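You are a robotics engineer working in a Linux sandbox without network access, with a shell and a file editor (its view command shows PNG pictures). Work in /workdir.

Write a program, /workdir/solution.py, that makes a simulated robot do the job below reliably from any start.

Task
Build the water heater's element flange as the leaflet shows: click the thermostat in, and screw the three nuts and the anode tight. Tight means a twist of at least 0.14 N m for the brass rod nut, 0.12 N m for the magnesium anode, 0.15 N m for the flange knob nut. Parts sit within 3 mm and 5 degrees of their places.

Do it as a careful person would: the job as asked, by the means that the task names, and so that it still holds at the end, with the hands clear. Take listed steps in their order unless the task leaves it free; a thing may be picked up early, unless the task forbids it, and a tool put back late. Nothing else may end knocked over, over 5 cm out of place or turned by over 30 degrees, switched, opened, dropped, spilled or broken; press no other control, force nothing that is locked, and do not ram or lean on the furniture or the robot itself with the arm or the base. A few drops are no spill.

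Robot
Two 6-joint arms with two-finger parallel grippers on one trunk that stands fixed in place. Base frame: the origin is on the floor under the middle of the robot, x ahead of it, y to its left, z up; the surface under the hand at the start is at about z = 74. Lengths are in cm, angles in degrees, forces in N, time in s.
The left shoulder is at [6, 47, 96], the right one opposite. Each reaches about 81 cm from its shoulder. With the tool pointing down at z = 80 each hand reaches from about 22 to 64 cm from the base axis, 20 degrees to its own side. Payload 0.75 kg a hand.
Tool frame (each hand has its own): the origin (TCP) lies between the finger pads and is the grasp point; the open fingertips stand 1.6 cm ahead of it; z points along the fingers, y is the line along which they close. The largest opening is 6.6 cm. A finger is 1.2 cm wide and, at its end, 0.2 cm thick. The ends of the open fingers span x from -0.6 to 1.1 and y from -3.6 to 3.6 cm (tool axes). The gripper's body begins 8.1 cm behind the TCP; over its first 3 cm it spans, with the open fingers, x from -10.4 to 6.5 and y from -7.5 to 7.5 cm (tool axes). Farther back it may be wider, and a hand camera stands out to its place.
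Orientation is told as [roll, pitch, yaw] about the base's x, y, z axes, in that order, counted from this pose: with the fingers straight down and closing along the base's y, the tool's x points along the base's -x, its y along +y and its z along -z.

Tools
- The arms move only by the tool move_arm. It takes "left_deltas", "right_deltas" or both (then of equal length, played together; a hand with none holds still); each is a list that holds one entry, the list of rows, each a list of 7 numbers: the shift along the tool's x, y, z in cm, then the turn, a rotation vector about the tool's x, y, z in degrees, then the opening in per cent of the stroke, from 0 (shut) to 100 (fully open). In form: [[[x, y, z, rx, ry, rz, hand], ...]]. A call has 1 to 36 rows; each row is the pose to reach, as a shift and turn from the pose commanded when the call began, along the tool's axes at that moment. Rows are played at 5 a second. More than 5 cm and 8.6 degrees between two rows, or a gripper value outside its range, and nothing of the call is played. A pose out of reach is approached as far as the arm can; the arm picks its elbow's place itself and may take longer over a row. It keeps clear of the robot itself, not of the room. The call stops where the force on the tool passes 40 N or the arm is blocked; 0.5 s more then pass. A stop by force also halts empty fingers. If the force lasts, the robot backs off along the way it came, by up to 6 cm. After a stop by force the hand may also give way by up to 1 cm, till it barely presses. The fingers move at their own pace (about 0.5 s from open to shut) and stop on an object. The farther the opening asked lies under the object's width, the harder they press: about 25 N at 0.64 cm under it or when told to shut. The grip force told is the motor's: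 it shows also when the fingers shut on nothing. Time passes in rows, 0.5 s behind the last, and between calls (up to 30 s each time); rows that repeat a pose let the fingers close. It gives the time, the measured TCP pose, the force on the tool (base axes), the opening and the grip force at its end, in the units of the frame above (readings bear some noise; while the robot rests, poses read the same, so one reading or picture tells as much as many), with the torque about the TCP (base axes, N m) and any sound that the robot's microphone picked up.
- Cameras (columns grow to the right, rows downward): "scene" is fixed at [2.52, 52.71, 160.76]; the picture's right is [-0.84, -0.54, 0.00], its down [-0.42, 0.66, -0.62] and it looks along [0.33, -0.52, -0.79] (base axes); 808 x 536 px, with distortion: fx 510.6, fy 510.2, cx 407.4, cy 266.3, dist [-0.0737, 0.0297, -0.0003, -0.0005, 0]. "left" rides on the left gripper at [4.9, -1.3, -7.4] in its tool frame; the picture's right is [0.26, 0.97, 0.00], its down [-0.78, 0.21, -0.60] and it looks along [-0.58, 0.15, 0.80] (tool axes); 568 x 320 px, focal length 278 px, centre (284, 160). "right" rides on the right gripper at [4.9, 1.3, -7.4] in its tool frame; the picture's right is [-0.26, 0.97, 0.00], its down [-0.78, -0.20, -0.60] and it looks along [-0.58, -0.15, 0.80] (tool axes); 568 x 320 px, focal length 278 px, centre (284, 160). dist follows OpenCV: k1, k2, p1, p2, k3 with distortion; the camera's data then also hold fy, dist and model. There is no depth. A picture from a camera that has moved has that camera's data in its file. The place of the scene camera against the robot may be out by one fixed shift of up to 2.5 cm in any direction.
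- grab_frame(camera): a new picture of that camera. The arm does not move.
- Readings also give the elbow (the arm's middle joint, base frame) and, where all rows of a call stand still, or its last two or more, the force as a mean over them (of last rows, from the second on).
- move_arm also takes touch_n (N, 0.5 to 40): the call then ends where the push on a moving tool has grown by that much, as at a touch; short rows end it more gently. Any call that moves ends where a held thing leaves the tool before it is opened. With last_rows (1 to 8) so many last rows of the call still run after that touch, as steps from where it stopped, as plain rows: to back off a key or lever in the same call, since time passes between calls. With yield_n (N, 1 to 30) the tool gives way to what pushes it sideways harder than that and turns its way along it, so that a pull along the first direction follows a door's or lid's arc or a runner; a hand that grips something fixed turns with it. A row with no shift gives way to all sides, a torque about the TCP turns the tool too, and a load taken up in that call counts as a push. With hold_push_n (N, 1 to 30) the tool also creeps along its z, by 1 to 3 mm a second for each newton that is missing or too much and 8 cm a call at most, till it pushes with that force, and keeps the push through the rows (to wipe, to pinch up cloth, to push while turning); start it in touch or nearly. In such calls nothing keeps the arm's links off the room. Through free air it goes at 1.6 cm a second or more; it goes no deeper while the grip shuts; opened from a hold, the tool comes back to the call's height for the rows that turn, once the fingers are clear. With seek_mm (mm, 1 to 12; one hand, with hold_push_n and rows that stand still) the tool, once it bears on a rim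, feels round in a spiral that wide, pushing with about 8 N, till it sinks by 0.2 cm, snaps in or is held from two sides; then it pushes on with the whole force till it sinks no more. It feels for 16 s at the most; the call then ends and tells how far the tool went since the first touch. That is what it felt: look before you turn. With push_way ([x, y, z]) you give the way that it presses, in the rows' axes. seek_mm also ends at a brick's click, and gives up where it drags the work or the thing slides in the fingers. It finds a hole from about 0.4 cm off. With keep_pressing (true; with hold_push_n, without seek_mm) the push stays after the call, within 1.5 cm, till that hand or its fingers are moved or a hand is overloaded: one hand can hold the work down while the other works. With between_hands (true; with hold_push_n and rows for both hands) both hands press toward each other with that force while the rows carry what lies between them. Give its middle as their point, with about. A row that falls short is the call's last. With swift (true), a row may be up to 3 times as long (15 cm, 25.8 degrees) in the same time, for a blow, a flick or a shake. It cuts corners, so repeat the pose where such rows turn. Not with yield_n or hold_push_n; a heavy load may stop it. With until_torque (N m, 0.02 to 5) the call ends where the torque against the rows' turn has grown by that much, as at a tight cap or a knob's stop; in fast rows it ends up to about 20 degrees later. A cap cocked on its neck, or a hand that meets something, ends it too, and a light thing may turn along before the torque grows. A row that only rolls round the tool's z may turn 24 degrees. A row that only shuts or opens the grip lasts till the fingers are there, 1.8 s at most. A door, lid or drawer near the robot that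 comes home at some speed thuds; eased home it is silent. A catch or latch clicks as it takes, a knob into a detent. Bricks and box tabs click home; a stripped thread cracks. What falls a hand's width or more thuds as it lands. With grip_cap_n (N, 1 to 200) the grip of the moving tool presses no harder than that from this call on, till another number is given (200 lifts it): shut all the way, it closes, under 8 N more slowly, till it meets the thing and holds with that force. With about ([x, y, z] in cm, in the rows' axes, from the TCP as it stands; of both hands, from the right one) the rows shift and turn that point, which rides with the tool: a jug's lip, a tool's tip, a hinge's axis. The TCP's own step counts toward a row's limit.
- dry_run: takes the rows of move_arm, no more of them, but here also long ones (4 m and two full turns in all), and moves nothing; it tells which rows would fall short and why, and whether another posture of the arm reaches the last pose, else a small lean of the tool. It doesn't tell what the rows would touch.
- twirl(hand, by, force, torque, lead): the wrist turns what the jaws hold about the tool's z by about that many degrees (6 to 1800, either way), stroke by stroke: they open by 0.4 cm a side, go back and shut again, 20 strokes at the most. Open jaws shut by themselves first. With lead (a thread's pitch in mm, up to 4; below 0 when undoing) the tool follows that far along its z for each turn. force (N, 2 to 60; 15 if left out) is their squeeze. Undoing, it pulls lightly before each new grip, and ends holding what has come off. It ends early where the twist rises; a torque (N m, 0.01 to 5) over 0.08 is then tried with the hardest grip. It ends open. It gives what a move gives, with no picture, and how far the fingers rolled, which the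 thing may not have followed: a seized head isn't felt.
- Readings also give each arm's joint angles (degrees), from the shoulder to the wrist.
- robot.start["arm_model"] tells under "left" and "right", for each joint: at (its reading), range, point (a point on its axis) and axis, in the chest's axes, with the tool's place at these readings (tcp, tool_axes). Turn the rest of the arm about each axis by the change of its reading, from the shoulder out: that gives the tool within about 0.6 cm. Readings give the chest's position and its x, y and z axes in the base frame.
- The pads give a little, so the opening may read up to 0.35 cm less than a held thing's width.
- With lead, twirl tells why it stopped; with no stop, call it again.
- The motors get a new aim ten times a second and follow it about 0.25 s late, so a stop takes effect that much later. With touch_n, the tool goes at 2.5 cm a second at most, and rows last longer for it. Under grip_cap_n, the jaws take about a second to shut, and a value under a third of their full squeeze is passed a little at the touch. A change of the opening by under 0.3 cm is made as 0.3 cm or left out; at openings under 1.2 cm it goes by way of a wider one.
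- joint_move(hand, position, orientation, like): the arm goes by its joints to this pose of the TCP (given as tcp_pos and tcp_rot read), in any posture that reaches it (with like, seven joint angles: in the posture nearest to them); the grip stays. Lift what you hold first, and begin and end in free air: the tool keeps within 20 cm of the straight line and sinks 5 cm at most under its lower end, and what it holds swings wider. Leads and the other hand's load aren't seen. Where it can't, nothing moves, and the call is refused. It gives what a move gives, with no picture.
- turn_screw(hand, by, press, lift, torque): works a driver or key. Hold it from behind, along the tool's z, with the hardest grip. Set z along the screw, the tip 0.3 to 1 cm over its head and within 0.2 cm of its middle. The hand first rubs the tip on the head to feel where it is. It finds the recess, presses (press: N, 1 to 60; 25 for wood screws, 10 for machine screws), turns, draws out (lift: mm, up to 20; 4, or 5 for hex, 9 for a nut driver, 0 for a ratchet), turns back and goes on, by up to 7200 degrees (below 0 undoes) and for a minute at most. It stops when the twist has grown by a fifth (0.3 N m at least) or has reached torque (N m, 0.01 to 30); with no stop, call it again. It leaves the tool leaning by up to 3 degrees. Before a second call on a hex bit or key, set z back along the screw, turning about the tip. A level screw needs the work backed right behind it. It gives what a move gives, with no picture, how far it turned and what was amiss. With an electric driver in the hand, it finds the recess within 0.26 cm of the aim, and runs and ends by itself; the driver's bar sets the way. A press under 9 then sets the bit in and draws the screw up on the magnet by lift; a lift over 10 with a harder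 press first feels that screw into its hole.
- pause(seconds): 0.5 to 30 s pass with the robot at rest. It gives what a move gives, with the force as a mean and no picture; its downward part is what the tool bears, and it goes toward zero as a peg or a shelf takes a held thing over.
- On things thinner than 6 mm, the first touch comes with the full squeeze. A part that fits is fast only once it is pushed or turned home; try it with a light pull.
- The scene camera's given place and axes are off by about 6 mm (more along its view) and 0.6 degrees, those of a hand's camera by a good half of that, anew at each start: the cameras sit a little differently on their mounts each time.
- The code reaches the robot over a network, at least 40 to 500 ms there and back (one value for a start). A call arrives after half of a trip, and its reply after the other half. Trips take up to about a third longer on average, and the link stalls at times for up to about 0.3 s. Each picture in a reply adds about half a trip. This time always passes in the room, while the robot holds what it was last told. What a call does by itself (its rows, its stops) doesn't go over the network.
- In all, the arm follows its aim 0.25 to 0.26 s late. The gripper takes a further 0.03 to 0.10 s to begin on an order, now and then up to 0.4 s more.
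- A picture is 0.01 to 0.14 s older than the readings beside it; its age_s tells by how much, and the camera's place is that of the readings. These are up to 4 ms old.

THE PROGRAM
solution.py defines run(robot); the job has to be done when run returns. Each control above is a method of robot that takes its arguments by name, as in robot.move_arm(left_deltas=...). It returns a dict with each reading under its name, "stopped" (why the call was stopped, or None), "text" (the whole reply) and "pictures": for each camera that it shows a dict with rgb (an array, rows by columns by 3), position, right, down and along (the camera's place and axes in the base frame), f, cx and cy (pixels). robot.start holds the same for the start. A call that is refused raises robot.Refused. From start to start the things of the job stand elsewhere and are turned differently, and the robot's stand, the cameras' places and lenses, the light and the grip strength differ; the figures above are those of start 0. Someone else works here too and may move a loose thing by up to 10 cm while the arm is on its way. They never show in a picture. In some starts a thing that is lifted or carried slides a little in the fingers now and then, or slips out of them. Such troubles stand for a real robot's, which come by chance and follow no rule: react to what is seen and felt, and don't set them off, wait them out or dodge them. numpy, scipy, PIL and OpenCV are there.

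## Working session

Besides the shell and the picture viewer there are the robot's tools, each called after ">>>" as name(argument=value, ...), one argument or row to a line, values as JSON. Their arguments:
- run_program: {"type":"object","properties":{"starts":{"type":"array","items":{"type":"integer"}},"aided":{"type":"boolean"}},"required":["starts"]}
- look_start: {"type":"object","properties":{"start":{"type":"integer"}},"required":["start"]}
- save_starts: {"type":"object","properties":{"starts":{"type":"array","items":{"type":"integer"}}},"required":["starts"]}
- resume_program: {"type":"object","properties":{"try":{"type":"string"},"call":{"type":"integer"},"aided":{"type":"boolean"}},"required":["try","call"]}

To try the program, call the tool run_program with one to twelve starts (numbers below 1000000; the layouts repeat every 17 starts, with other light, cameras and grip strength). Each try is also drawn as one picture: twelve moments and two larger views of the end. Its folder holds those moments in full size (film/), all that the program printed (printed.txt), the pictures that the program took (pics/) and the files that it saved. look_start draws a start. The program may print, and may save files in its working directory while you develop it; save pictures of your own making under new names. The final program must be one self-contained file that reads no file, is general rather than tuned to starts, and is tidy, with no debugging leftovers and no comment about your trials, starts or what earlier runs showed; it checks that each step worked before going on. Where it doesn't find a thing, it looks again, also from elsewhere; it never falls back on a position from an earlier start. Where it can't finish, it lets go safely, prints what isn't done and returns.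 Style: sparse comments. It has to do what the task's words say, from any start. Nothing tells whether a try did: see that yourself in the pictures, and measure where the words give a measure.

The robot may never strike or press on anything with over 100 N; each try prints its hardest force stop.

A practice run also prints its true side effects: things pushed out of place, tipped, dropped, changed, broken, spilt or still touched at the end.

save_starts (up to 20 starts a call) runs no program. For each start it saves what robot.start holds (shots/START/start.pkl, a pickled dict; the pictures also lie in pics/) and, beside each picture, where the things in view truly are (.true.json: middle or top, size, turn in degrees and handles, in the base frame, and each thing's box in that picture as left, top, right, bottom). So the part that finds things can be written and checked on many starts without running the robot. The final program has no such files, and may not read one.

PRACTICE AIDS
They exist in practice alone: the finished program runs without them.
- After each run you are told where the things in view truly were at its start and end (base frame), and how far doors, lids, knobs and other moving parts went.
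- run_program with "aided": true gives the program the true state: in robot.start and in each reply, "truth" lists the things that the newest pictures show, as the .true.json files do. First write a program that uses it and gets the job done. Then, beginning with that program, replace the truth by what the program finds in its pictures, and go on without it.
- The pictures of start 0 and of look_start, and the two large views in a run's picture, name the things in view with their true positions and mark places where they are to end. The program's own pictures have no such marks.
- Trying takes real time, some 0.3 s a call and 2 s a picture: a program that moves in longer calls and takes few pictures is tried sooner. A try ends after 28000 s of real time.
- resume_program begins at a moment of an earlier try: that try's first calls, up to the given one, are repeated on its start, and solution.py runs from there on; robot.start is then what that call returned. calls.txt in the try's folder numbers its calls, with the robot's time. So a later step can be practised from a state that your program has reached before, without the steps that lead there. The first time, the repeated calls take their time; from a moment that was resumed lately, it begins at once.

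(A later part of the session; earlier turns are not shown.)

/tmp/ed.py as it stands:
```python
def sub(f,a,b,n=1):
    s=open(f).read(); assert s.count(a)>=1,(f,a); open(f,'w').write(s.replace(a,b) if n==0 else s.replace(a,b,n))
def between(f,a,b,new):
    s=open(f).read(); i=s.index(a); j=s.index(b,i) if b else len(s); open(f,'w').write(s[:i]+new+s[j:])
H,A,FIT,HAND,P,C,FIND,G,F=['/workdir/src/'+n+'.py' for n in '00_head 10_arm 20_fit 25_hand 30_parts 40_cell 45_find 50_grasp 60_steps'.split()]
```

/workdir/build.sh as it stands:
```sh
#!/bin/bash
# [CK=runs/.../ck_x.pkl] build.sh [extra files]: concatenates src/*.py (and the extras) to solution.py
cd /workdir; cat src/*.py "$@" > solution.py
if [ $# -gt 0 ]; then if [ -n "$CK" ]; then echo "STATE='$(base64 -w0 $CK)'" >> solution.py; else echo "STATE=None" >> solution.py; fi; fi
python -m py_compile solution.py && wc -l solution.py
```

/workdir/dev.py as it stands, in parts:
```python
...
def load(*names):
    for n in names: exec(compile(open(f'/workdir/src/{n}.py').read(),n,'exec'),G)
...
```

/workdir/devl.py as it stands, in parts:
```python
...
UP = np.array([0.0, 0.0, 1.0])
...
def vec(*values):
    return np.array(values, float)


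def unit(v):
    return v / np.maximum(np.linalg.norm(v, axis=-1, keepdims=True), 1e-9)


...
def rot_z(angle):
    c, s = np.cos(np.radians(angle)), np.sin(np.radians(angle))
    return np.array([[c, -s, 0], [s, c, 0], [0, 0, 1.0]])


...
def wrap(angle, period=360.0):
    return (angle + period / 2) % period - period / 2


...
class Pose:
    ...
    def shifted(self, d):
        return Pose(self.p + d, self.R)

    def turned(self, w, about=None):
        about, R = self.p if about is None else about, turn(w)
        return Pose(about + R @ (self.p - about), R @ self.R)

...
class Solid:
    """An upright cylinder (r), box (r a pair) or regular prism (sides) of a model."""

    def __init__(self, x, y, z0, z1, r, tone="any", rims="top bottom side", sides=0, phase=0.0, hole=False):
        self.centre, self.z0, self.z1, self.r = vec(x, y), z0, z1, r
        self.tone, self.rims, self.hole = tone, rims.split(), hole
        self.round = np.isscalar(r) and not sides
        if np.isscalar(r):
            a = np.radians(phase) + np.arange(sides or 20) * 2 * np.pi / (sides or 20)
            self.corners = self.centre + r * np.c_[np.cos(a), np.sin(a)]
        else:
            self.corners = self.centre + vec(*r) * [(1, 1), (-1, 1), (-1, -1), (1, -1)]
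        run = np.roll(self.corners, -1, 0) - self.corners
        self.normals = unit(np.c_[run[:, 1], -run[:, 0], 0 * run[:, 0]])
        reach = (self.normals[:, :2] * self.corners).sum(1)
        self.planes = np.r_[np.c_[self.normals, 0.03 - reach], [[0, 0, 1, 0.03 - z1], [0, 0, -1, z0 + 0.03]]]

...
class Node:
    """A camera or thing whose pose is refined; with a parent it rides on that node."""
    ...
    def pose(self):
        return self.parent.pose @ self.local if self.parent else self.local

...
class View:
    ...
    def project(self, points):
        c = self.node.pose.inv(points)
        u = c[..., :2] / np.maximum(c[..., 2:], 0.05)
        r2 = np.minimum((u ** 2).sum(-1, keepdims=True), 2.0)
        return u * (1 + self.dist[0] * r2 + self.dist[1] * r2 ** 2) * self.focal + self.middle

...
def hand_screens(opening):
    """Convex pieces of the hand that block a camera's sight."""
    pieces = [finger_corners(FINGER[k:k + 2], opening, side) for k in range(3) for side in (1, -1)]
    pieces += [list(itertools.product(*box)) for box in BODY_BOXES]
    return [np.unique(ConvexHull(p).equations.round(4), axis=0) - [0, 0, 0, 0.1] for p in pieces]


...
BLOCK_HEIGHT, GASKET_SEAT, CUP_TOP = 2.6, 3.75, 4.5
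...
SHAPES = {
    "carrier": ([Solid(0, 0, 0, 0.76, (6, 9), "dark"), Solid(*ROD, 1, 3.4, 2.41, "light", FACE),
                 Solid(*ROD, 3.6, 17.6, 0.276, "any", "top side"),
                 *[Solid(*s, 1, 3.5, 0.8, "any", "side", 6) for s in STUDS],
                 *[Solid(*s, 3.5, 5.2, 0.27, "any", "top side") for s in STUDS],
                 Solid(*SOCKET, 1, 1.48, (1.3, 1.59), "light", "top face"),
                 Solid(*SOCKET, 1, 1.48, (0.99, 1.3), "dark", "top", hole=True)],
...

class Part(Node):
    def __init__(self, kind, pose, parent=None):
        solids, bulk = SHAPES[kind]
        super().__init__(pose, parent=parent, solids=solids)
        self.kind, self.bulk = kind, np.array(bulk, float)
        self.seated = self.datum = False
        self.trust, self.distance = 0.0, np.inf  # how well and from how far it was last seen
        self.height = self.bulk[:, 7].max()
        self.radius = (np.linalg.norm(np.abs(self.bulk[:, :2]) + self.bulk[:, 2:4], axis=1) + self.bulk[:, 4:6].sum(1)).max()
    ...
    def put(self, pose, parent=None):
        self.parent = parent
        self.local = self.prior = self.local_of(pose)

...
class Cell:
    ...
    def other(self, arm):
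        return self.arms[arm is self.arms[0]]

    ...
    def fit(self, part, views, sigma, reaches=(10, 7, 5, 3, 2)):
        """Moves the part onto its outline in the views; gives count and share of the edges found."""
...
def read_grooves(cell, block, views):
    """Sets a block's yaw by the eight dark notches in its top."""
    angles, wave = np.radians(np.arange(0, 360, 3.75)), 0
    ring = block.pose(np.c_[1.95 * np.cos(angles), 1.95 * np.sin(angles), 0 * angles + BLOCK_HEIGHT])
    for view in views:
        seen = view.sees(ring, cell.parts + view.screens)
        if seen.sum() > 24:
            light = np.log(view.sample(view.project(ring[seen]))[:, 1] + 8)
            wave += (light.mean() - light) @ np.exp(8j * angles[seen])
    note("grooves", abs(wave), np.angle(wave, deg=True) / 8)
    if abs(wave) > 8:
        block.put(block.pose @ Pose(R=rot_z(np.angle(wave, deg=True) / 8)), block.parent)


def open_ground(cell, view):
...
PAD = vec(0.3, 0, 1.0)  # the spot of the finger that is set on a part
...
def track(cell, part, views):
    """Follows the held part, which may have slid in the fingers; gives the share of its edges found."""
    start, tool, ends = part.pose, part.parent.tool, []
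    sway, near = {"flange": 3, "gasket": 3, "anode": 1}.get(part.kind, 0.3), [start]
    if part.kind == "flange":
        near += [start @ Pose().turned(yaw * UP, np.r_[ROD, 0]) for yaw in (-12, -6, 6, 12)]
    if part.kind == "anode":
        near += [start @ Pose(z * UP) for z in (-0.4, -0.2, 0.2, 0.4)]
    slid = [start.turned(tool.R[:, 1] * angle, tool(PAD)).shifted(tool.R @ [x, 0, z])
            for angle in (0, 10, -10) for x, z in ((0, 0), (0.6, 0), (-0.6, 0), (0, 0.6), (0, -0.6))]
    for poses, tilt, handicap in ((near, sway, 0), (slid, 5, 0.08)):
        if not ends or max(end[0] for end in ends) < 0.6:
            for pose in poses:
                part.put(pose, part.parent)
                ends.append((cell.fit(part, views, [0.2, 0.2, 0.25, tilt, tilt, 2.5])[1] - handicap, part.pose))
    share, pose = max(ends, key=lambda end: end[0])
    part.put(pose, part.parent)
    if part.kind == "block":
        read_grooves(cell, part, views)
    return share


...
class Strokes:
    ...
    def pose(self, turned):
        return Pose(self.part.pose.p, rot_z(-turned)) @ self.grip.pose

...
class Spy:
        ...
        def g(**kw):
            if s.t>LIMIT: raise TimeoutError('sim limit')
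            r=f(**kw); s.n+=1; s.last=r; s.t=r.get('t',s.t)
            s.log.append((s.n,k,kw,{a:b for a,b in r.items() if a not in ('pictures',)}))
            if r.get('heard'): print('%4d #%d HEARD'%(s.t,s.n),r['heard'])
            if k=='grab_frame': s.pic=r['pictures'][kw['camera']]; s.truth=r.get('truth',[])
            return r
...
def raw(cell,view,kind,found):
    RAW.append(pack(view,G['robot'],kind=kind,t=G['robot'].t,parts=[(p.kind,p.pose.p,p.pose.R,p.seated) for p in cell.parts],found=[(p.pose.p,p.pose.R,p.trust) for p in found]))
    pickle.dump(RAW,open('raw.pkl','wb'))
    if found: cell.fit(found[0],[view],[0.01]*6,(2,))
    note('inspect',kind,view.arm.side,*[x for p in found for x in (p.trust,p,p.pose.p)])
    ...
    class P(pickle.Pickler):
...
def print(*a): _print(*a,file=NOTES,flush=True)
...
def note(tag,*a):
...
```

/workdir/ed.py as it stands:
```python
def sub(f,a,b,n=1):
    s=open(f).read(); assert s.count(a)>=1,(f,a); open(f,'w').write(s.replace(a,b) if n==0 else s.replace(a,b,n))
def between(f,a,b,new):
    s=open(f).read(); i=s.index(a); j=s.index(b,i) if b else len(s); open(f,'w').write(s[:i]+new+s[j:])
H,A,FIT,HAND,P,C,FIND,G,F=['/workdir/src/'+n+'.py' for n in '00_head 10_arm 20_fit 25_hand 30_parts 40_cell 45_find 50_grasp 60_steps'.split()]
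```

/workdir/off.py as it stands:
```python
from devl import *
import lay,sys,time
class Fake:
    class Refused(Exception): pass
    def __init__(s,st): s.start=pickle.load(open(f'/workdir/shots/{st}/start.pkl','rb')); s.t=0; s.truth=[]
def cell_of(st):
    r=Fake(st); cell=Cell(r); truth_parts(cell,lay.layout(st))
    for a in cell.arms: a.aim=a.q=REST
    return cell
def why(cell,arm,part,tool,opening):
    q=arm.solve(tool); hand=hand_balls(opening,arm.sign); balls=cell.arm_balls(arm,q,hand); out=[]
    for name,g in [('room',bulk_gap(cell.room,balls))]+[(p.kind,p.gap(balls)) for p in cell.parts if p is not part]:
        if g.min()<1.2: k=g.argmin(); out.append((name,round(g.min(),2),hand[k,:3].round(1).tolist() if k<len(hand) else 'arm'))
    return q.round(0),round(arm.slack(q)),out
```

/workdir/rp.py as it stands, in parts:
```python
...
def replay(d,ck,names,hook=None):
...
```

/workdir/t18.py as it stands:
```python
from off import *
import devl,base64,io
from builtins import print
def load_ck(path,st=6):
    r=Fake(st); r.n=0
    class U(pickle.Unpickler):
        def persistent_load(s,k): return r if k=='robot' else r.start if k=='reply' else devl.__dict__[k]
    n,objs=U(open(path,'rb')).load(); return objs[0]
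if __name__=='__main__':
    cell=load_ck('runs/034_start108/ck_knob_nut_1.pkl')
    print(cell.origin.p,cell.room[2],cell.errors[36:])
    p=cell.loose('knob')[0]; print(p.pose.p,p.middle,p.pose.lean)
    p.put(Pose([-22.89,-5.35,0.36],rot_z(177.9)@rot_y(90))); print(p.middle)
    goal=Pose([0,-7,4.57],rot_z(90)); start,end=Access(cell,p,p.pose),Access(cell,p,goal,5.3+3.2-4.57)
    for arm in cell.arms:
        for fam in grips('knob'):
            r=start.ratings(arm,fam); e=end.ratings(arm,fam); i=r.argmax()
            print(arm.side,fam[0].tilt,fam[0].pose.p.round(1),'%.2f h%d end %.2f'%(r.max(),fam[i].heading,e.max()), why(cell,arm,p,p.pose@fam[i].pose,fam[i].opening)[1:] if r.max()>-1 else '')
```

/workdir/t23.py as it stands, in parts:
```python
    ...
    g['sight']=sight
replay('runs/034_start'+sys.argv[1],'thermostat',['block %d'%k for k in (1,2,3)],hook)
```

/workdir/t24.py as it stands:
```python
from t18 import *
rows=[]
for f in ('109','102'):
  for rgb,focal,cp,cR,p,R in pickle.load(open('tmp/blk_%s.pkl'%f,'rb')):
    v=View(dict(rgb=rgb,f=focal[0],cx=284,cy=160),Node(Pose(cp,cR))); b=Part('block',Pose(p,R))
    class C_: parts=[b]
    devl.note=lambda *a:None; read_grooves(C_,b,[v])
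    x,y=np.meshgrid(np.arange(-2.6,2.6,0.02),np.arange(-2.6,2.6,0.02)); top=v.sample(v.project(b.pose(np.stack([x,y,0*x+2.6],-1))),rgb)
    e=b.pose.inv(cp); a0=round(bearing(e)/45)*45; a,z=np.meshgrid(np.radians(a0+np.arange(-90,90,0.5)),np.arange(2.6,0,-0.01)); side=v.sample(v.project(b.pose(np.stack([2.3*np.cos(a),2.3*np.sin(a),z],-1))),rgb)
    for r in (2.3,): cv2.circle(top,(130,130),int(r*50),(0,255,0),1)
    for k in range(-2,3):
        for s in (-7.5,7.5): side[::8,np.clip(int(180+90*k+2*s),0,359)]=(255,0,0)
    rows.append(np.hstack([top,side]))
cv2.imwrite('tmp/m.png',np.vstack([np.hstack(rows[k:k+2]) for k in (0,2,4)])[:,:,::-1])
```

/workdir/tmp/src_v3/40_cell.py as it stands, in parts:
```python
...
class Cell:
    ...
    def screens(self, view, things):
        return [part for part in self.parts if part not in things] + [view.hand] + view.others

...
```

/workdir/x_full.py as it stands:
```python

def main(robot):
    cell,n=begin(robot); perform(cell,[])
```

View /workdir/tmp/m.png

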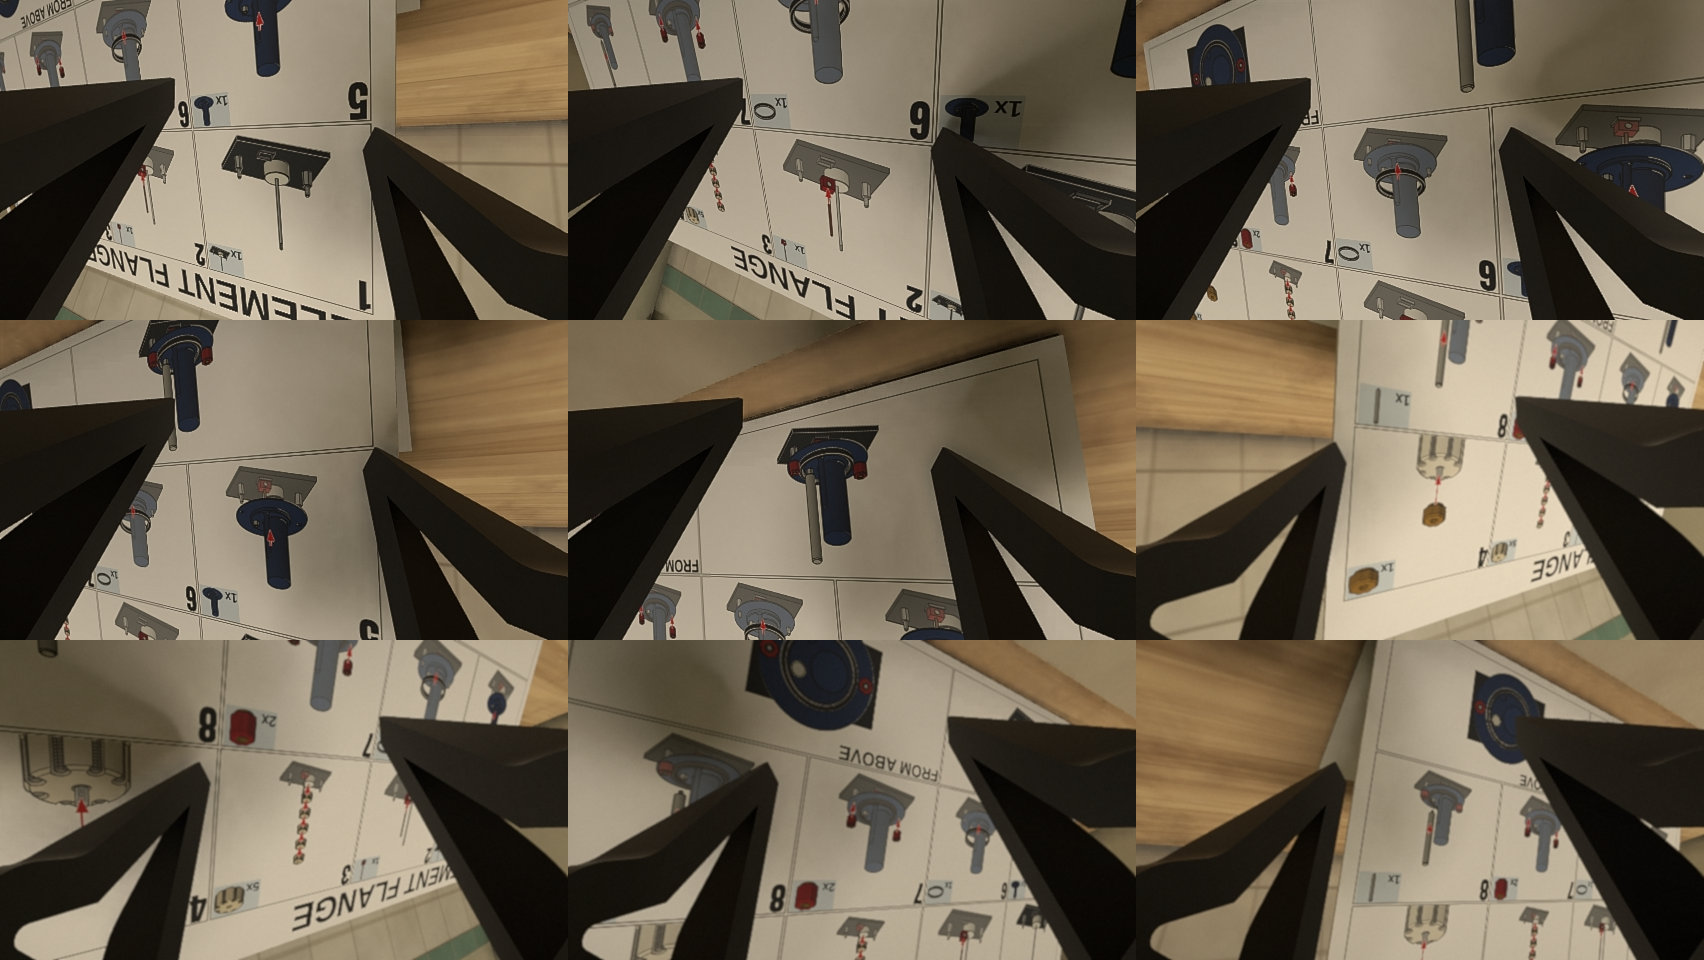

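```bash
cd /workdir; sed -i 's/for k in (0,2,4)/for k in (0,2)/' t24.py; python t24.py
```

```text
(no output)
```

View /workdir/tmp/m.png

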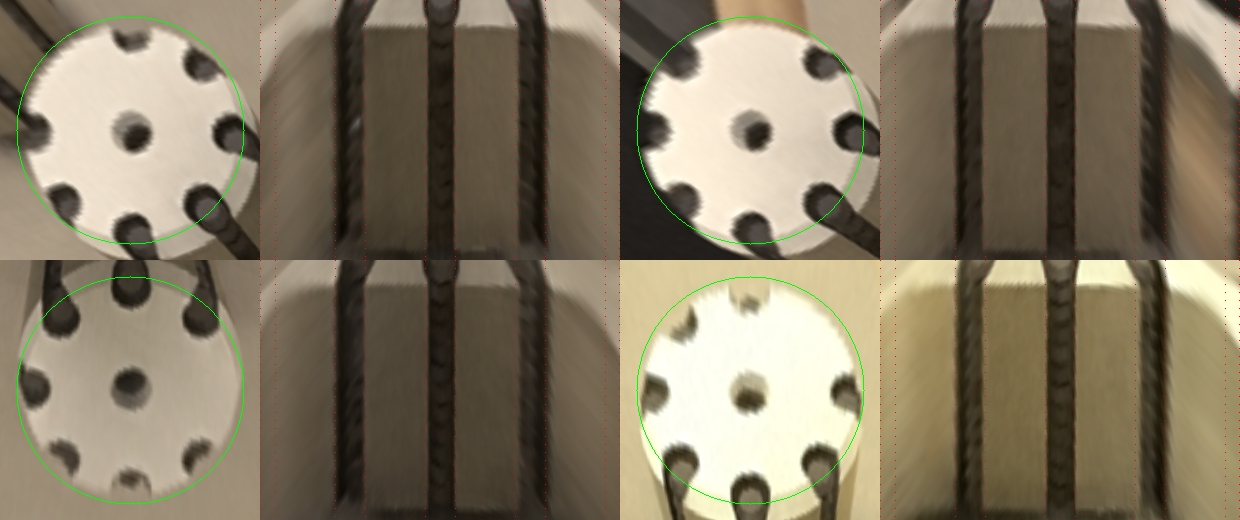

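```bash
cd /workdir; cat > t25.py <<'E'
from rp import *
import sys
V=[]
def hook(g,r,cell):
    old=g['track']
    def track(cell,part,views):
        T=[t for t in r.truth if 'block' in t['name']]
        share=old(cell,part,views)
        if T and len(views)==2:
            g['tr'](r,cell,part); O=g['Pose'](cell.C,g['rot_z'](getattr(cell,'Cyaw',0))).inv
            t=min(T,key=lambda t:np.linalg.norm(O(t['centre'])-part.middle)); P=lambda p:(p.p,p.R)
            V.append(dict(run=r.run,n=r.n,true=O(t['centre']),tilt=t['tilt'],yaw=t['yaw']+90-getattr(cell,'Cyaw',0),pose=P(part.pose),tool=P(part.parent.tool),parts=[(p.kind,P(p.pose)) for p in cell.parts if p is not part],
              views=[dict(rgb=v.rgb,f=v.focal[0],cam=P(v.node.pose),eye=P(v.arm.eye),opening=v.opening,other=P(v.screens[1].pose),oo=cell.other(v.arm).opening) for v in views]))
        return share
    g['track']=track; r.run=RUN
for RUN in sys.argv[1:]:
    for k,ck in enumerate(['thermostat','block_1','block_2','block_3','block_4']): replay('runs/034_start'+RUN,ck,['block %d'%(k+1)],hook)
pickle.dump(V,open('tmp/held_%s.pkl'%sys.argv[1],'wb')); print(len(V))
E
time (python t25.py 102 103 105 107 108 110 & python t25.py 112 113 114 116 118 109; wait) 2>&1 | grep -v diverged
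```

```text
111
97
real	1m49.049s
user	3m26.020s
sys	0m1.983s
```

```bash
cd /workdir; cat > t26.py <<'E'
from t18 import *
devl.note=lambda *a:None
D=sum([pickle.load(open('tmp/held_%s.pkl'%k,'rb')) for k in (102,112)],[])
class Grooves:
    tone, rims, hole, centre, z0, z1 = "dark", ["side"], True, vec(0,0), 0.3, 2.2
    def __init__(s,half=7,face=0.35): s.half,s.face=half,face
    def outline(s, eye, gap):
        rows=[]
        for middle, side in itertools.product(range(0,360,45), (-1,1)):
            out, along, _ = rot_z(middle + s.half*side).T
            if unit((eye - 2.3*out)[:2]) @ out[:2] > s.face:
                rows += [np.r_[2.3*out + z*UP, UP, side*along, 2] for z in np.arange(s.z0,s.z1,gap)]
        return np.reshape(rows, (-1,10))
base=SHAPES['block'][0]; cell=cell_of(0)
VAR={'plain':None,'g7':(base+[Grooves()],2),'g7 noside':([Solid(0,0,0.1,2.45,2.3,rims='top bottom'),base[1],Grooves()],2),
 'g6.5 noside':([Solid(0,0,0.1,2.45,2.3,rims='top bottom'),base[1],Grooves(6.5)],2),
 'rims':([Solid(0,0,0.1,2.35,2.3,rims='bottom'),Solid(0,0,2.3,2.6,2.13,rims='top'),base[1],Grooves()],2),
 'rims face':([Solid(0,0,0.1,2.35,2.3,rims='bottom'),Solid(0,0,2.3,2.6,2.13,rims='top face'),base[1],Grooves()],2)}
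if __name__=='__main__':
  R={k:[] for k in VAR}
  for d in D[int(sys.argv[1])::2]:
    views=[]
    for x in d['views']:
        v=View(dict(rgb=x['rgb'],f=x['f'],cx=284,cy=160),Node(Pose(*x['cam']))); v.screens=[Node(Pose(*x['eye']).inv,parent=v.node,screens=hand_screens(x['opening'])),Node(Pose(*x['other']),screens=hand_screens(x['oo']))]; views.append(v)
    hand=Node(Pose(*d['tool'])); hand.tool=hand.pose
    for k,var in VAR.items():
        b=Part('block',Pose()); b.put(Pose(*d['pose']),hand); cell.parts=[Part(kk,Pose(*p)) for kk,p in d['parts']]+[b]; sh=0
        read_grooves(cell,b,views)
        if var: b.solids=var[0]; sh=cell.fit(b,views,[0.2,0.2,0.2,var[1],var[1],2],(6,4,3,2,2))[1]
        R[k].append([*(b.middle-d['true']),b.pose.lean-d['tilt'],wrap(b.pose.yaw-d['yaw'],45),sh,int(d['run']),d['n']])
  pickle.dump(R,open('tmp/r%s.pkl'%sys.argv[1],'wb'))
E
cat > t27.py <<'E'
import pickle,numpy as np; np.set_printoptions(precision=2,suppress=True,linewidth=200)
A,B=(pickle.load(open('tmp/r%d.pkl'%k,'rb')) for k in (0,1))
for k in A:
    e=np.array(A[k]+B[k]); print('%-12s'%k,'mean',e[:,:6].mean(0),'sd',e[:,:5].std(0),'xy 50/90/100',np.percentile(np.hypot(e[:,0],e[:,1]),[50,90,100]),'lean>2: %d'%(abs(e[:,3])>2).sum())
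E
(python t26.py 0 & python t26.py 1; wait); python t27.py
```

```text
plain        mean [ 0.05 -0.07 -0.06 -0.79  0.06  0.  ] sd [0.05 0.09 0.04 1.62 1.92] xy 50/90/100 [0.1  0.22 0.32] lean>2: 70
g7           mean [ 0.   -0.01 -0.02 -0.38 -0.16  0.68] sd [0.04 0.06 0.04 1.17 1.24] xy 50/90/100 [0.05 0.1  0.22] lean>2: 24
g7 noside    mean [ 0.01 -0.02 -0.03 -0.42 -0.27  0.66] sd [0.05 0.06 0.04 1.23 1.07] xy 50/90/100 [0.06 0.12 0.23] lean>2: 35
g6.5 noside  mean [ 0.01 -0.02 -0.03 -0.41 -0.23  0.67] sd [0.04 0.06 0.04 1.25 1.12] xy 50/90/100 [0.06 0.12 0.24] lean>2: 33
rims         mean [ 0.01 -0.02 -0.06  0.27 -0.    0.7 ] sd [0.04 0.05 0.04 0.58 1.08] xy 50/90/100 [0.05 0.11 0.23] lean>2: 4
rims face    mean [ 0.01 -0.02 -0.06  0.13 -0.02  0.68] sd [0.04 0.05 0.04 0.39 1.06] xy 50/90/100 [0.05 0.12 0.22] lean>2: 0
```

```bash
cd /workdir; python - <<'E'
from ed import *
sub(P,'''class Part(Node):''','''class Grooves:
    """The straight lips of a block's eight dark grooves; they stand in for a solid."""
    tone, rims, hole, centre, z0, z1 = "dark", ["side"], True, vec(0, 0), 0.3, 2.2

    def outline(self, eye, gap):
        rows = []
        for middle, side in itertools.product(range(0, 360, 45), (-1, 1)):
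            out, along, _ = rot_z(middle + 7 * side).T
            if unit((eye - 2.3 * out)[:2]) @ out[:2] > 0.35:
                rows += [np.r_[2.3 * out + z * UP, UP, side * along, 2] for z in np.arange(self.z0, self.z1, gap)]
        return np.reshape(rows, (-1, 10))


# A finer model of a block, for when its yaw is known.
GROOVED = [Solid(0, 0, 0.1, 2.35, 2.3, rims="bottom"), Solid(0, 0, 2.3, BLOCK_HEIGHT, 2.13, rims="top face"),
           SHAPES["block"][0][1], Grooves()]


class Part(Node):''')
sub(FIND,'''"""Sets a block's yaw by the eight dark notches in its top."""''','''"""Sets a block's yaw by the eight dark notches in its top; tells whether they showed."""''')
sub(FIND,'''    note("grooves", abs(wave), np.angle(wave, deg=True) / 8)
    if abs(wave) > 8:
        block.put(block.pose @ Pose(R=rot_z(np.angle(wave, deg=True) / 8)), block.parent)
''','''    note("grooves", abs(wave), np.angle(wave, deg=True) / 8)
    if abs(wave) > 8:
        block.put(block.pose @ Pose(R=rot_z(np.angle(wave, deg=True) / 8)), block.parent)
    return abs(wave) > 8
''')
sub(F,'''    if part.kind == "block":
        read_grooves(cell, part, views)
''','''    if part.kind == "block" and read_grooves(cell, part, views):
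        plain, part.solids = part.solids, GROOVED
        cell.fit(part, views, [0.2, 0.2, 0.2, 2, 2, 2], (6, 4, 3, 2, 2))
        part.solids = plain
''')
E
./build.sh x_tools.py x_full.py; cp solution.py devl.py
cat > t28.py <<'E'
from t26 import *
A=[]
def nt(tag,*a): A.append(a[0])
devl.note=nt; E={0:[],1:[],2:[]}
for d in D[int(sys.argv[1])::4]:
    views=[]
    for x in d['views']:
        v=View(dict(rgb=x['rgb'],f=x['f'],cx=284,cy=160),Node(Pose(*x['cam']))); v.screens=[Node(Pose(*x['eye']).inv,parent=v.node,screens=hand_screens(x['opening'])),Node(Pose(*x['other']),screens=hand_screens(x['oo']))]; views.append(v)
    hand=Node(Pose(*d['tool'])); hand.tool=hand.pose; own=[v for v,x in zip(views,d['views']) if x['opening']<5]
    for m,(vs,nud) in enumerate(((views,0),(own,0),(views,1))):
        b=Part('block',Pose()); p=Pose(*d['pose']); b.put(p.turned(hand.pose.R[:,1]*8*nud,hand.pose(PAD)).shifted(hand.pose.R@[0.3*nud,0,0]),hand); cell.parts=[Part(kk,Pose(*p)) for kk,p in d['parts']]+[b]
        sh=track(cell,b,vs); E[m].append([np.hypot(*(b.middle-d['true'])[:2]),abs(b.pose.lean-d['tilt']),abs(wrap(b.pose.yaw-d['yaw'],45)),sh,A[-1]])
for m in E: print(m,*np.percentile(E[m],[0,50,90,100],axis=0).T)
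E
(python t28.py 0 & python t28.py 1; wait)
for d in runs/034_*; do echo -n "${d: -3}: "; awk '/=====/{if(n!="")printf "%s%d/%d ",n,c,a; n=substr($2,1,1); c=0;a=0} / plain /{c++} / align /{a++} END{printf "%s%d/%d\n",n,c,a}' $d/notes.txt; done
```

```text
2204 solution.py
0 [0.01 0.05 0.11 0.21] [0.03 0.28 0.59 3.77] [0.01 0.34 0.85 4.97] [0.56 0.67 0.72 0.74] [ 6.55 17.55 26.41 30.3 ]
1 [0.   0.09 0.15 0.22] [0.01 0.33 0.52 3.77] [0.   0.41 0.77 4.96] [0.59 0.71 0.78 0.81] [ 6.99 16.24 23.38 25.01]
2 [0.01 0.05 0.1  0.27] [0.01 0.3  0.61 5.9 ] [ 0.    0.41  0.85 11.17] [0.46 0.62 0.66 0.71] [ 4.03 15.82 22.09 28.84]
0 [0.01 0.05 0.12 0.17] [0.01 0.32 0.72 3.59] [0.   0.4  0.93 9.44] [0.56 0.67 0.72 0.78] [ 4.77 18.75 27.71 29.72]
1 [0.01 0.08 0.14 0.2 ] [0.01 0.29 0.52 3.58] [0.01 0.36 0.91 9.52] [0.56 0.7  0.77 0.82] [ 3.35 16.69 23.66 25.82]
2 [0.   0.05 0.1  0.16] [0.02 0.33 0.76 3.42] [0.02 0.45 1.04 9.3 ] [0.48 0.61 0.67 0.7 ] [ 4.5  17.73 23.6  28.83]
102: f0/0 t1/3 b1/2 b2/2 b1/2 b1/1 b6/8 r1/3 f0/2 g0/3 k1/3 k1/2 a1/2
103: f0/0 t1/1 b1/1 b1/2 b1/1 b1/2 b9/11 r2/3 f0/2 g0/4 k1/1 k2/5 a1/3
105: f0/0 t1/2 b1/1 b1/1 b1/2 b1/1 b1/1 r2/4 f0/1 g0/5 k1/2 k2/3 a1/1
107: f0/0 t1/2 b1/1 b1/2 b1/2 b1/2 b1/2 r1/1 f0/1 g0/2 k1/2 k1/1 a1/2
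108: f0/0 t1/1 b1/1 b1/1 b1/1 b1/1 b1/1 r1/1 f0/2 g0/3 k2/2 k0/0 s0/0
109: f0/0 t1/1 b1/1 b1/1 b1/1 b1/1 b1/1 r2/2 f0/1 g0/2 k1/1 k1/1 a1/1
110: f0/0 t3/8 b1/1 b1/3 b1/2 b1/1 b1/2 r1/3 f0/1 g0/2 k1/3 k1/2 a1/2
112: f0/0 t1/2 b1/2 b1/3 b1/1 b1/2 b1/2 r1/1 f0/2 g0/5 k1/2 k1/1 a1/4
113: f0/0 t1/1 b1/2 b3/3 b1/2 b2/2 b1/2 r2/4 f0/2 g0/2 k1/1 k1/1 a1/3
114: f0/0 t1/1 b1/1 b1/1 b1/2 b2/2 b1/1 r1/2 f0/1 g0/2 k2/5 k1/1 a1/1
116: f0/0 t1/1 b1/2 b2/4 b2/2 b1/2 b1/2 r1/3 f0/1 g0/5 k1/2 k1/2 a1/1
118: f0/0 t1/1 b2/4 b1/1 b1/1 b1/1 b1/1 r2/2 f0/1 g0/3 k1/2 k1/1 a1/1
```

```bash
cd /workdir; sed -i 's/abs(wave) > 8/abs(wave) > 3/' src/45_find.py; ./build.sh x_tools.py x_full.py; cp solution.py devl.py; (python t28.py 0 & python t28.py 1; wait); (python t28.py 2 & python t28.py 3; wait); sed -n '/===== thermo/,/===== block/p' runs/034_start110/notes.txt | grep -E "plan|align|plain|check|click|held" | cut -c1-150 | head -24;  grep -E "high" runs/034_start1{05,12,16,18}/notes.txt | cut -c19-150
```

```text
2204 solution.py
0 [0.01 0.05 0.1  0.21] [0.03 0.28 0.57 1.1 ] [0.01 0.34 0.82 1.18] [0.56 0.67 0.72 0.74] [ 6.55 17.55 26.41 30.3 ]
1 [0.   0.08 0.15 0.22] [0.01 0.33 0.51 0.62] [0.   0.41 0.75 1.28] [0.59 0.71 0.78 0.81] [ 6.99 16.24 23.38 25.01]
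2 [0.01 0.05 0.1  0.17] [0.01 0.3  0.61 0.94] [0.   0.41 0.8  2.14] [0.46 0.62 0.66 0.71] [ 4.03 15.82 22.09 28.84]
0 [0.01 0.05 0.11 0.17] [0.01 0.31 0.7  1.67] [0.   0.4  0.88 1.46] [0.56 0.67 0.72 0.78] [ 4.77 18.75 27.71 29.72]
1 [0.01 0.08 0.14 0.2 ] [0.01 0.29 0.51 1.5 ] [0.01 0.36 0.8  1.35] [0.56 0.7  0.77 0.82] [ 3.35 16.69 23.66 25.82]
2 [0.   0.05 0.1  0.16] [0.02 0.32 0.73 1.64] [0.02 0.45 0.88 1.92] [0.48 0.61 0.67 0.7 ] [ 4.5  17.73 23.6  28.83]
0 [0.   0.05 0.15 0.22] [0.01 0.26 0.58 1.46] [0.01 0.39 0.78 1.43] [0.51 0.68 0.73 0.8 ] [ 5.54 18.56 24.61 31.28]
1 [0.01 0.09 0.18 0.26] [0.01 0.3  0.51 1.36] [0.02 0.37 0.87 1.26] [0.59 0.71 0.76 0.81] [ 4.15 17.81 22.94 25.  ]
2 [0.   0.05 0.14 0.22] [0.01 0.31 0.65 1.48] [0.   0.38 0.81 1.32] [0.49 0.62 0.66 0.73] [ 5.2  17.61 22.09 30.88]
0 [0.01 0.05 0.08 0.21] [0.01 0.31 0.56 1.21] [0.03 0.25 0.78 1.44] [0.5  0.67 0.72 0.78] [ 8.25 18.38 24.42 34.01]
1 [0.02 0.07 0.15 0.22] [0.01 0.28 0.49 0.72] [0.02 0.32 0.79 1.22] [0.56 0.71 0.76 0.81] [ 7.43 16.47 21.97 24.92]
2 [0.01 0.06 0.09 0.21] [0.   0.32 0.58 1.12] [0.01 0.27 0.79 1.24] [0.48 0.6  0.66 0.72] [ 8.64 16.41 22.08 27.11]
  87 #40/2 plan thermostat 0.49 left 0 36 0.00 [-3.4 -2.   1. ]
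 103 #48/4 held 0.89 err [-0.05  0.05 -0.1 ] yaw 0.6/0.0 lean 0.4/0
 124 #58/8 align 0.90 err [ 0.02  0.07 -0.09] yaw 0.8/0.0 lean 0.4/1 [-0.1   0.21  1.36  0.38  0.23  0.76]
 133 #64/10 align 0.85 err [ 0.12  0.05 -0.12] yaw 0.4/0.0 lean 0.5/1 [-0.01  0.2   0.93  0.38  0.33  0.41]
 142 #69/12 align 0.86 err [ 0.05  0.05 -0.05] yaw 0.4/0.0 lean 0.3/0 [ 0.13 -0.03  1.3   0.23  0.18  0.39]
 144 #70/12 plain [ 0.15 -0.03  0.36  0.18 -0.16  0.43] 2.49 F[-6.2, 7.5, 8.1] M[-0.01, 0.08, -0.02]
 146 #73/14 check 0.91 err [-0.02  0.02 -0.07] yaw 1.1/0.0 lean 0.1/0 [ 0.07 -0.07  0.38  0.09  0.03  1.08]
 158 #82/18 align 0.89 err [ 0.08  0.06 -0.07] yaw 0.1/-1.0 lean 0.2/0 [ 0.08 -0.13  1.38  0.16  0.01  0.11]
 166 #87/20 align 0.90 err [ 0.09  0.01 -0.09] yaw 0.1/-1.0 lean 0.3/0 [-0.23  0.12  1.06  0.05  0.26  0.07]
 174 #92/22 align 0.90 err [ 0.05  0.07 -0.14] yaw 0.1/-1.0 lean 0.2/0 [ 0.13 -0.14  1.31 -0.08  0.16  0.14]
 177 #93/22 plain [ 0.14 -0.06  0.37  0.14 -0.26  0.26] 2.49 F[-5.6, 5.6, 10.5] M[0.22, 0.13, 0.19]
 178 #96/24 check 0.89 err [-0.03  0.   -0.04] yaw 0.7/0.0 lean 0.2/0 [ 0.09 -0.09  0.41  0.12 -0.17  0.7 ]
 191 #105/28 align 0.87 err [-0.01 -0.02 -0.05] yaw -0.0/-1.0 lean 0.2/0 [ 0.29 -0.    1.3   0.18 -0.01 -0.02]
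 199 #110/30 align 0.87 err [ 0.03  0.   -0.13] yaw 0.3/-1.0 lean 0.2/0 [ 0.23 -0.08  1.32  0.17 -0.03  0.26]
 202 #111/30 plain [ 0.12  0.    0.37  0.31 -0.25  0.22] 2.49 F[-2.3, 1.8, 7.5] M[0.12, 0.13, 0.09]
 203 #114/32 check 0.87 err [-0.02  0.03 -0.11] yaw 0.6/-1.0 lean 0.4/1 [-0.04  0.06  0.24  0.32  0.22  0.64]
 206 #115/32 click 10 [-0.    0.08  0.04  0.06  0.15  0.75] 2.49 F[5.1, -6.6, 13.5] M[-0.08, -0.07, 0.13]
 207 #116/32 click 15 [ 0.01  0.1  -0.08 -0.2   0.1   0.77] 2.49 F[-0.6, 1.1, 20.7] M[-0.03, -0.09, -0.04]
notes.txt: 753 #392/125 high -0.98 [ 0.13 -0.07  9.72 -0.74  0.51 -0.28] [0.24 0.08] 5.15 F[5.5, 4.1, -12.3] M[0.19, -0.02, 0.11]
notes.txt: 756 #395/127 high 0.13 [ 0.2   0.05  8.33  0.21 -0.38  0.32] [0.12 0.  ] 5.15 F[0.3, 0.9, -3.0] M[-0.18, -0.02, -0.1]
notes.txt: 759 #398/129 high -0.02 [ 0.06 -0.14  5.48 -0.19  0.14 -0.12] [ 0.09 -0.1 ] 5.13 F[-0.2, -1.5, -5.1] M[-0.16, -0.07, -0.0
notes.txt: 762 #401/131 high -0.31 [-0.02 -0.19  2.39 -0.42  0.22 -0.03] [ 0.03 -0.11] 5.13 F[-5.9, -3.8, -4.0] M[-0.16, -0.06, -0.0
notes.txt: 765 #404/133 high 0.16 [ 0.14 -0.06  0.76  0.25 -0.28 -0.25] [ 0.09 -0.11] 5.13 F[-1.9, -1.9, -3.2] M[-0.12, -0.06, -0.12
notes.txt: 693 #384/125 high 0.16 [ 0.09  0.02 10.86  0.21  0.12 -0.41] [ 0.12 -0.02] 5.31 F[-4.7, -6.9, -5.6] M[-0.02, 0.08, -0.17]
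notes.txt: 696 #387/127 high -0.03 [ 0.18 -0.02  8.17  0.48 -0.07 -0.73] [ 0.18 -0.11] 5.31 F[-0.2, 0.4, -3.0] M[0.07, 0.19, 0.06]
notes.txt: 698 #390/129 high -0.03 [ 0.02 -0.04  5.47 -0.14 -0.06  0.11] [ 0.   -0.01] 5.31 F[-0.6, 1.9, -3.0] M[0.02, 0.19, 0.04]
notes.txt: 701 #393/131 high 0.18 [ 0.09 -0.04  2.88  0.03  0.02 -0.29] [ 0.1  -0.04] 5.31 F[0.7, 0.5, -3.5] M[0.01, 0.18, 0.0]
notes.txt: 704 #396/133 high -0.20 [-0.09 -0.21  0.4   0.08  0.06 -0.61] [-0.06 -0.23] 5.31 F[0.1, -0.1, -4.1] M[0.1, 0.16, 0.03]
notes.txt: 860 #443/144 high 0.33 [ 0.26  0.08 11.03  0.11 -0.31 -0.2 ] [0.21 0.06] 5.15 F[2.0, 0.6, -10.9] M[0.24, 0.08, 0.12]
notes.txt: 863 #446/146 high -0.27 [-0.07 -0.05  7.93 -0.08  0.41 -0.25] [ 0.02 -0.04] 5.15 F[0.6, 0.2, -4.4] M[-0.09, -0.01, -0.1]
notes.txt: 866 #449/148 high 0.13 [-0.02 -0.08  5.63  0.1  -0.11 -0.01] [-0.05 -0.1 ] 5.15 F[0.3, 0.3, -4.7] M[-0.12, -0.02, -0.03]
notes.txt: 869 #452/150 high -0.16 [-0.03 -0.07  2.54 -0.02  0.32  0.17] [ 0.03 -0.06] 5.15 F[-0.6, 0.5, -4.4] M[-0.1, -0.03, -0.06]
notes.txt: 872 #455/152 high 0.17 [-0.07 -0.08  0.77  0.19  0.19  0.38] [-0.04 -0.12] 5.15 F[0.2, 0.7, -2.8] M[-0.13, -0.02, -0.08]
notes.txt: 725 #388/129 high 0.09 [-0.06  0.09 10.79  0.22 -0.05  0.01] [-0.07  0.05] 5.18 F[4.7, 7.6, -9.9] M[-0.01, -0.14, -0.1]
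notes.txt: 728 #391/131 high -0.05 [ 0.06 -0.11  8.15  0.36  0.09 -0.26] [ 0.09 -0.18] 5.18 F[-0.6, 0.9, -4.6] M[0.13, 0.17, 0.05]
notes.txt: 730 #394/133 high 0.01 [-0.11 -0.08  5.51  0.06  0.   -0.12] [-0.1  -0.09] 5.18 F[0.7, 0.4, -4.6] M[0.07, 0.2, 0.06]
notes.txt: 733 #397/135 high -0.02 [ 0.04  0.    2.68  0.43 -0.19  0.34] [-0.   -0.08] 5.18 F[1.4, 0.7, -4.0] M[0.08, 0.19, 0.07]
notes.txt: 736 #400/137 high -0.19 [-0.04 -0.1   0.41  0.27 -0.19  0.32] [-0.08 -0.15] 5.18 F[-0.8, -1.6, -4.0] M[0.1, 0.2, 0.0]
```

```bash
cd /workdir; cat > t29.py <<'E'
from t18 import *
d='runs/034_start110'
for k in ('finding_the_carrier','flange','gasket','knob_nut_1','knob_nut_2'): print(k,load_ck(d+'/ck_%s.pkl'%k).leaflet_span)
ims=[]
for r in [x for x in pickle.load(open(d+'/raw.pkl','rb')) if x['kind'] in('knob','flange')][-3:]:
    pic=dict(r['pic']); pic['rgb']=cv2.imdecode(pic['rgb'],1); v=View(pic,Node(Pose(*r['cam']))); im=pic['rgb'][:,:,::-1].copy()
    for y in range(-32,-11):
        for x in (20.5,24):
            a=v.project(vec(x,y,2)); 
            if np.abs(a).max()<3000: cv2.circle(im,(int(a[0]),int(a[1])),2,(0,0,255) if y%5==0 else (0,255,0),-1)
    ims.append(im[::-1,::-1])
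cv2.imwrite('tmp/m.png',np.hstack(ims))
E
python t29.py; grep -A12 "===== knob nut 2" runs/034_start110/notes.txt | cut -c1-150
```

```text
finding_the_carrier [-18, 32]
flange [-18, 32]
gasket [-18, 32]
knob_nut_1 [-18, 32]
knob_nut_2 [-18, 32]
===== knob nut 2 1077.7
1083 #559/194 inspect knob right 0.65 err [-0.16  0.14  0.05] yaw -1.2/-7.0 lean 90.0/90 [ 18.39 -23.86   0.35]
1089 #561/195 inspect knob right 0.63 err [-0.01  0.01  0.05] yaw -4.6/-7.0 lean 90.0/90 [ 18.54 -23.92   0.35]
1089 #561/196 seen 0.63 err [-0.01  0.01  0.05] yaw -4.6/-7.0 lean 90.0/90 [ 18.54 -23.92   0.35]
1089 #561/196 plan knob 0.52 right 0 135 0.00 [ -1.9 -16.    1.3]
1101 #564/197 pre 0.56 err [-0.26  0.18 -0.  ] yaw -5.3/-7.0 lean 90.1/90
1107 #567/197 shut 2.28 [ 0.05 -0.01 -0.13  0.08 -0.04 -0.19]
1108 #569/198 held 0.36 err [-0.25  0.17 -0.02] yaw -5.9/-9.0 lean 90.0/90
1113 #571/199 carried 0.41 err [-0.42  0.05 -0.  ] yaw -0.0/-3.0 lean 89.6/89
1128 #579/200 inspect knob right 0.67 err [-0.22 -0.14  0.09] yaw 0.1/-4.0 lean 90.0/90 [ -1.57 -16.06   1.28]
1132 #581/201 inspect knob right 0.53 err [ 0.01 -0.28  0.08] yaw -2.4/-4.0 lean 90.0/90 [ -1.33 -16.15   1.28]
1132 #581/202 seen 0.53 err [ 0.01 -0.28  0.08] yaw -2.4/-4.0 lean 90.0/90 [ -1.33 -16.15   1.28]
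1132 #581/202 plan knob 0.54 right 0 70 100.00 [ 0.   -7.    4.57]
```

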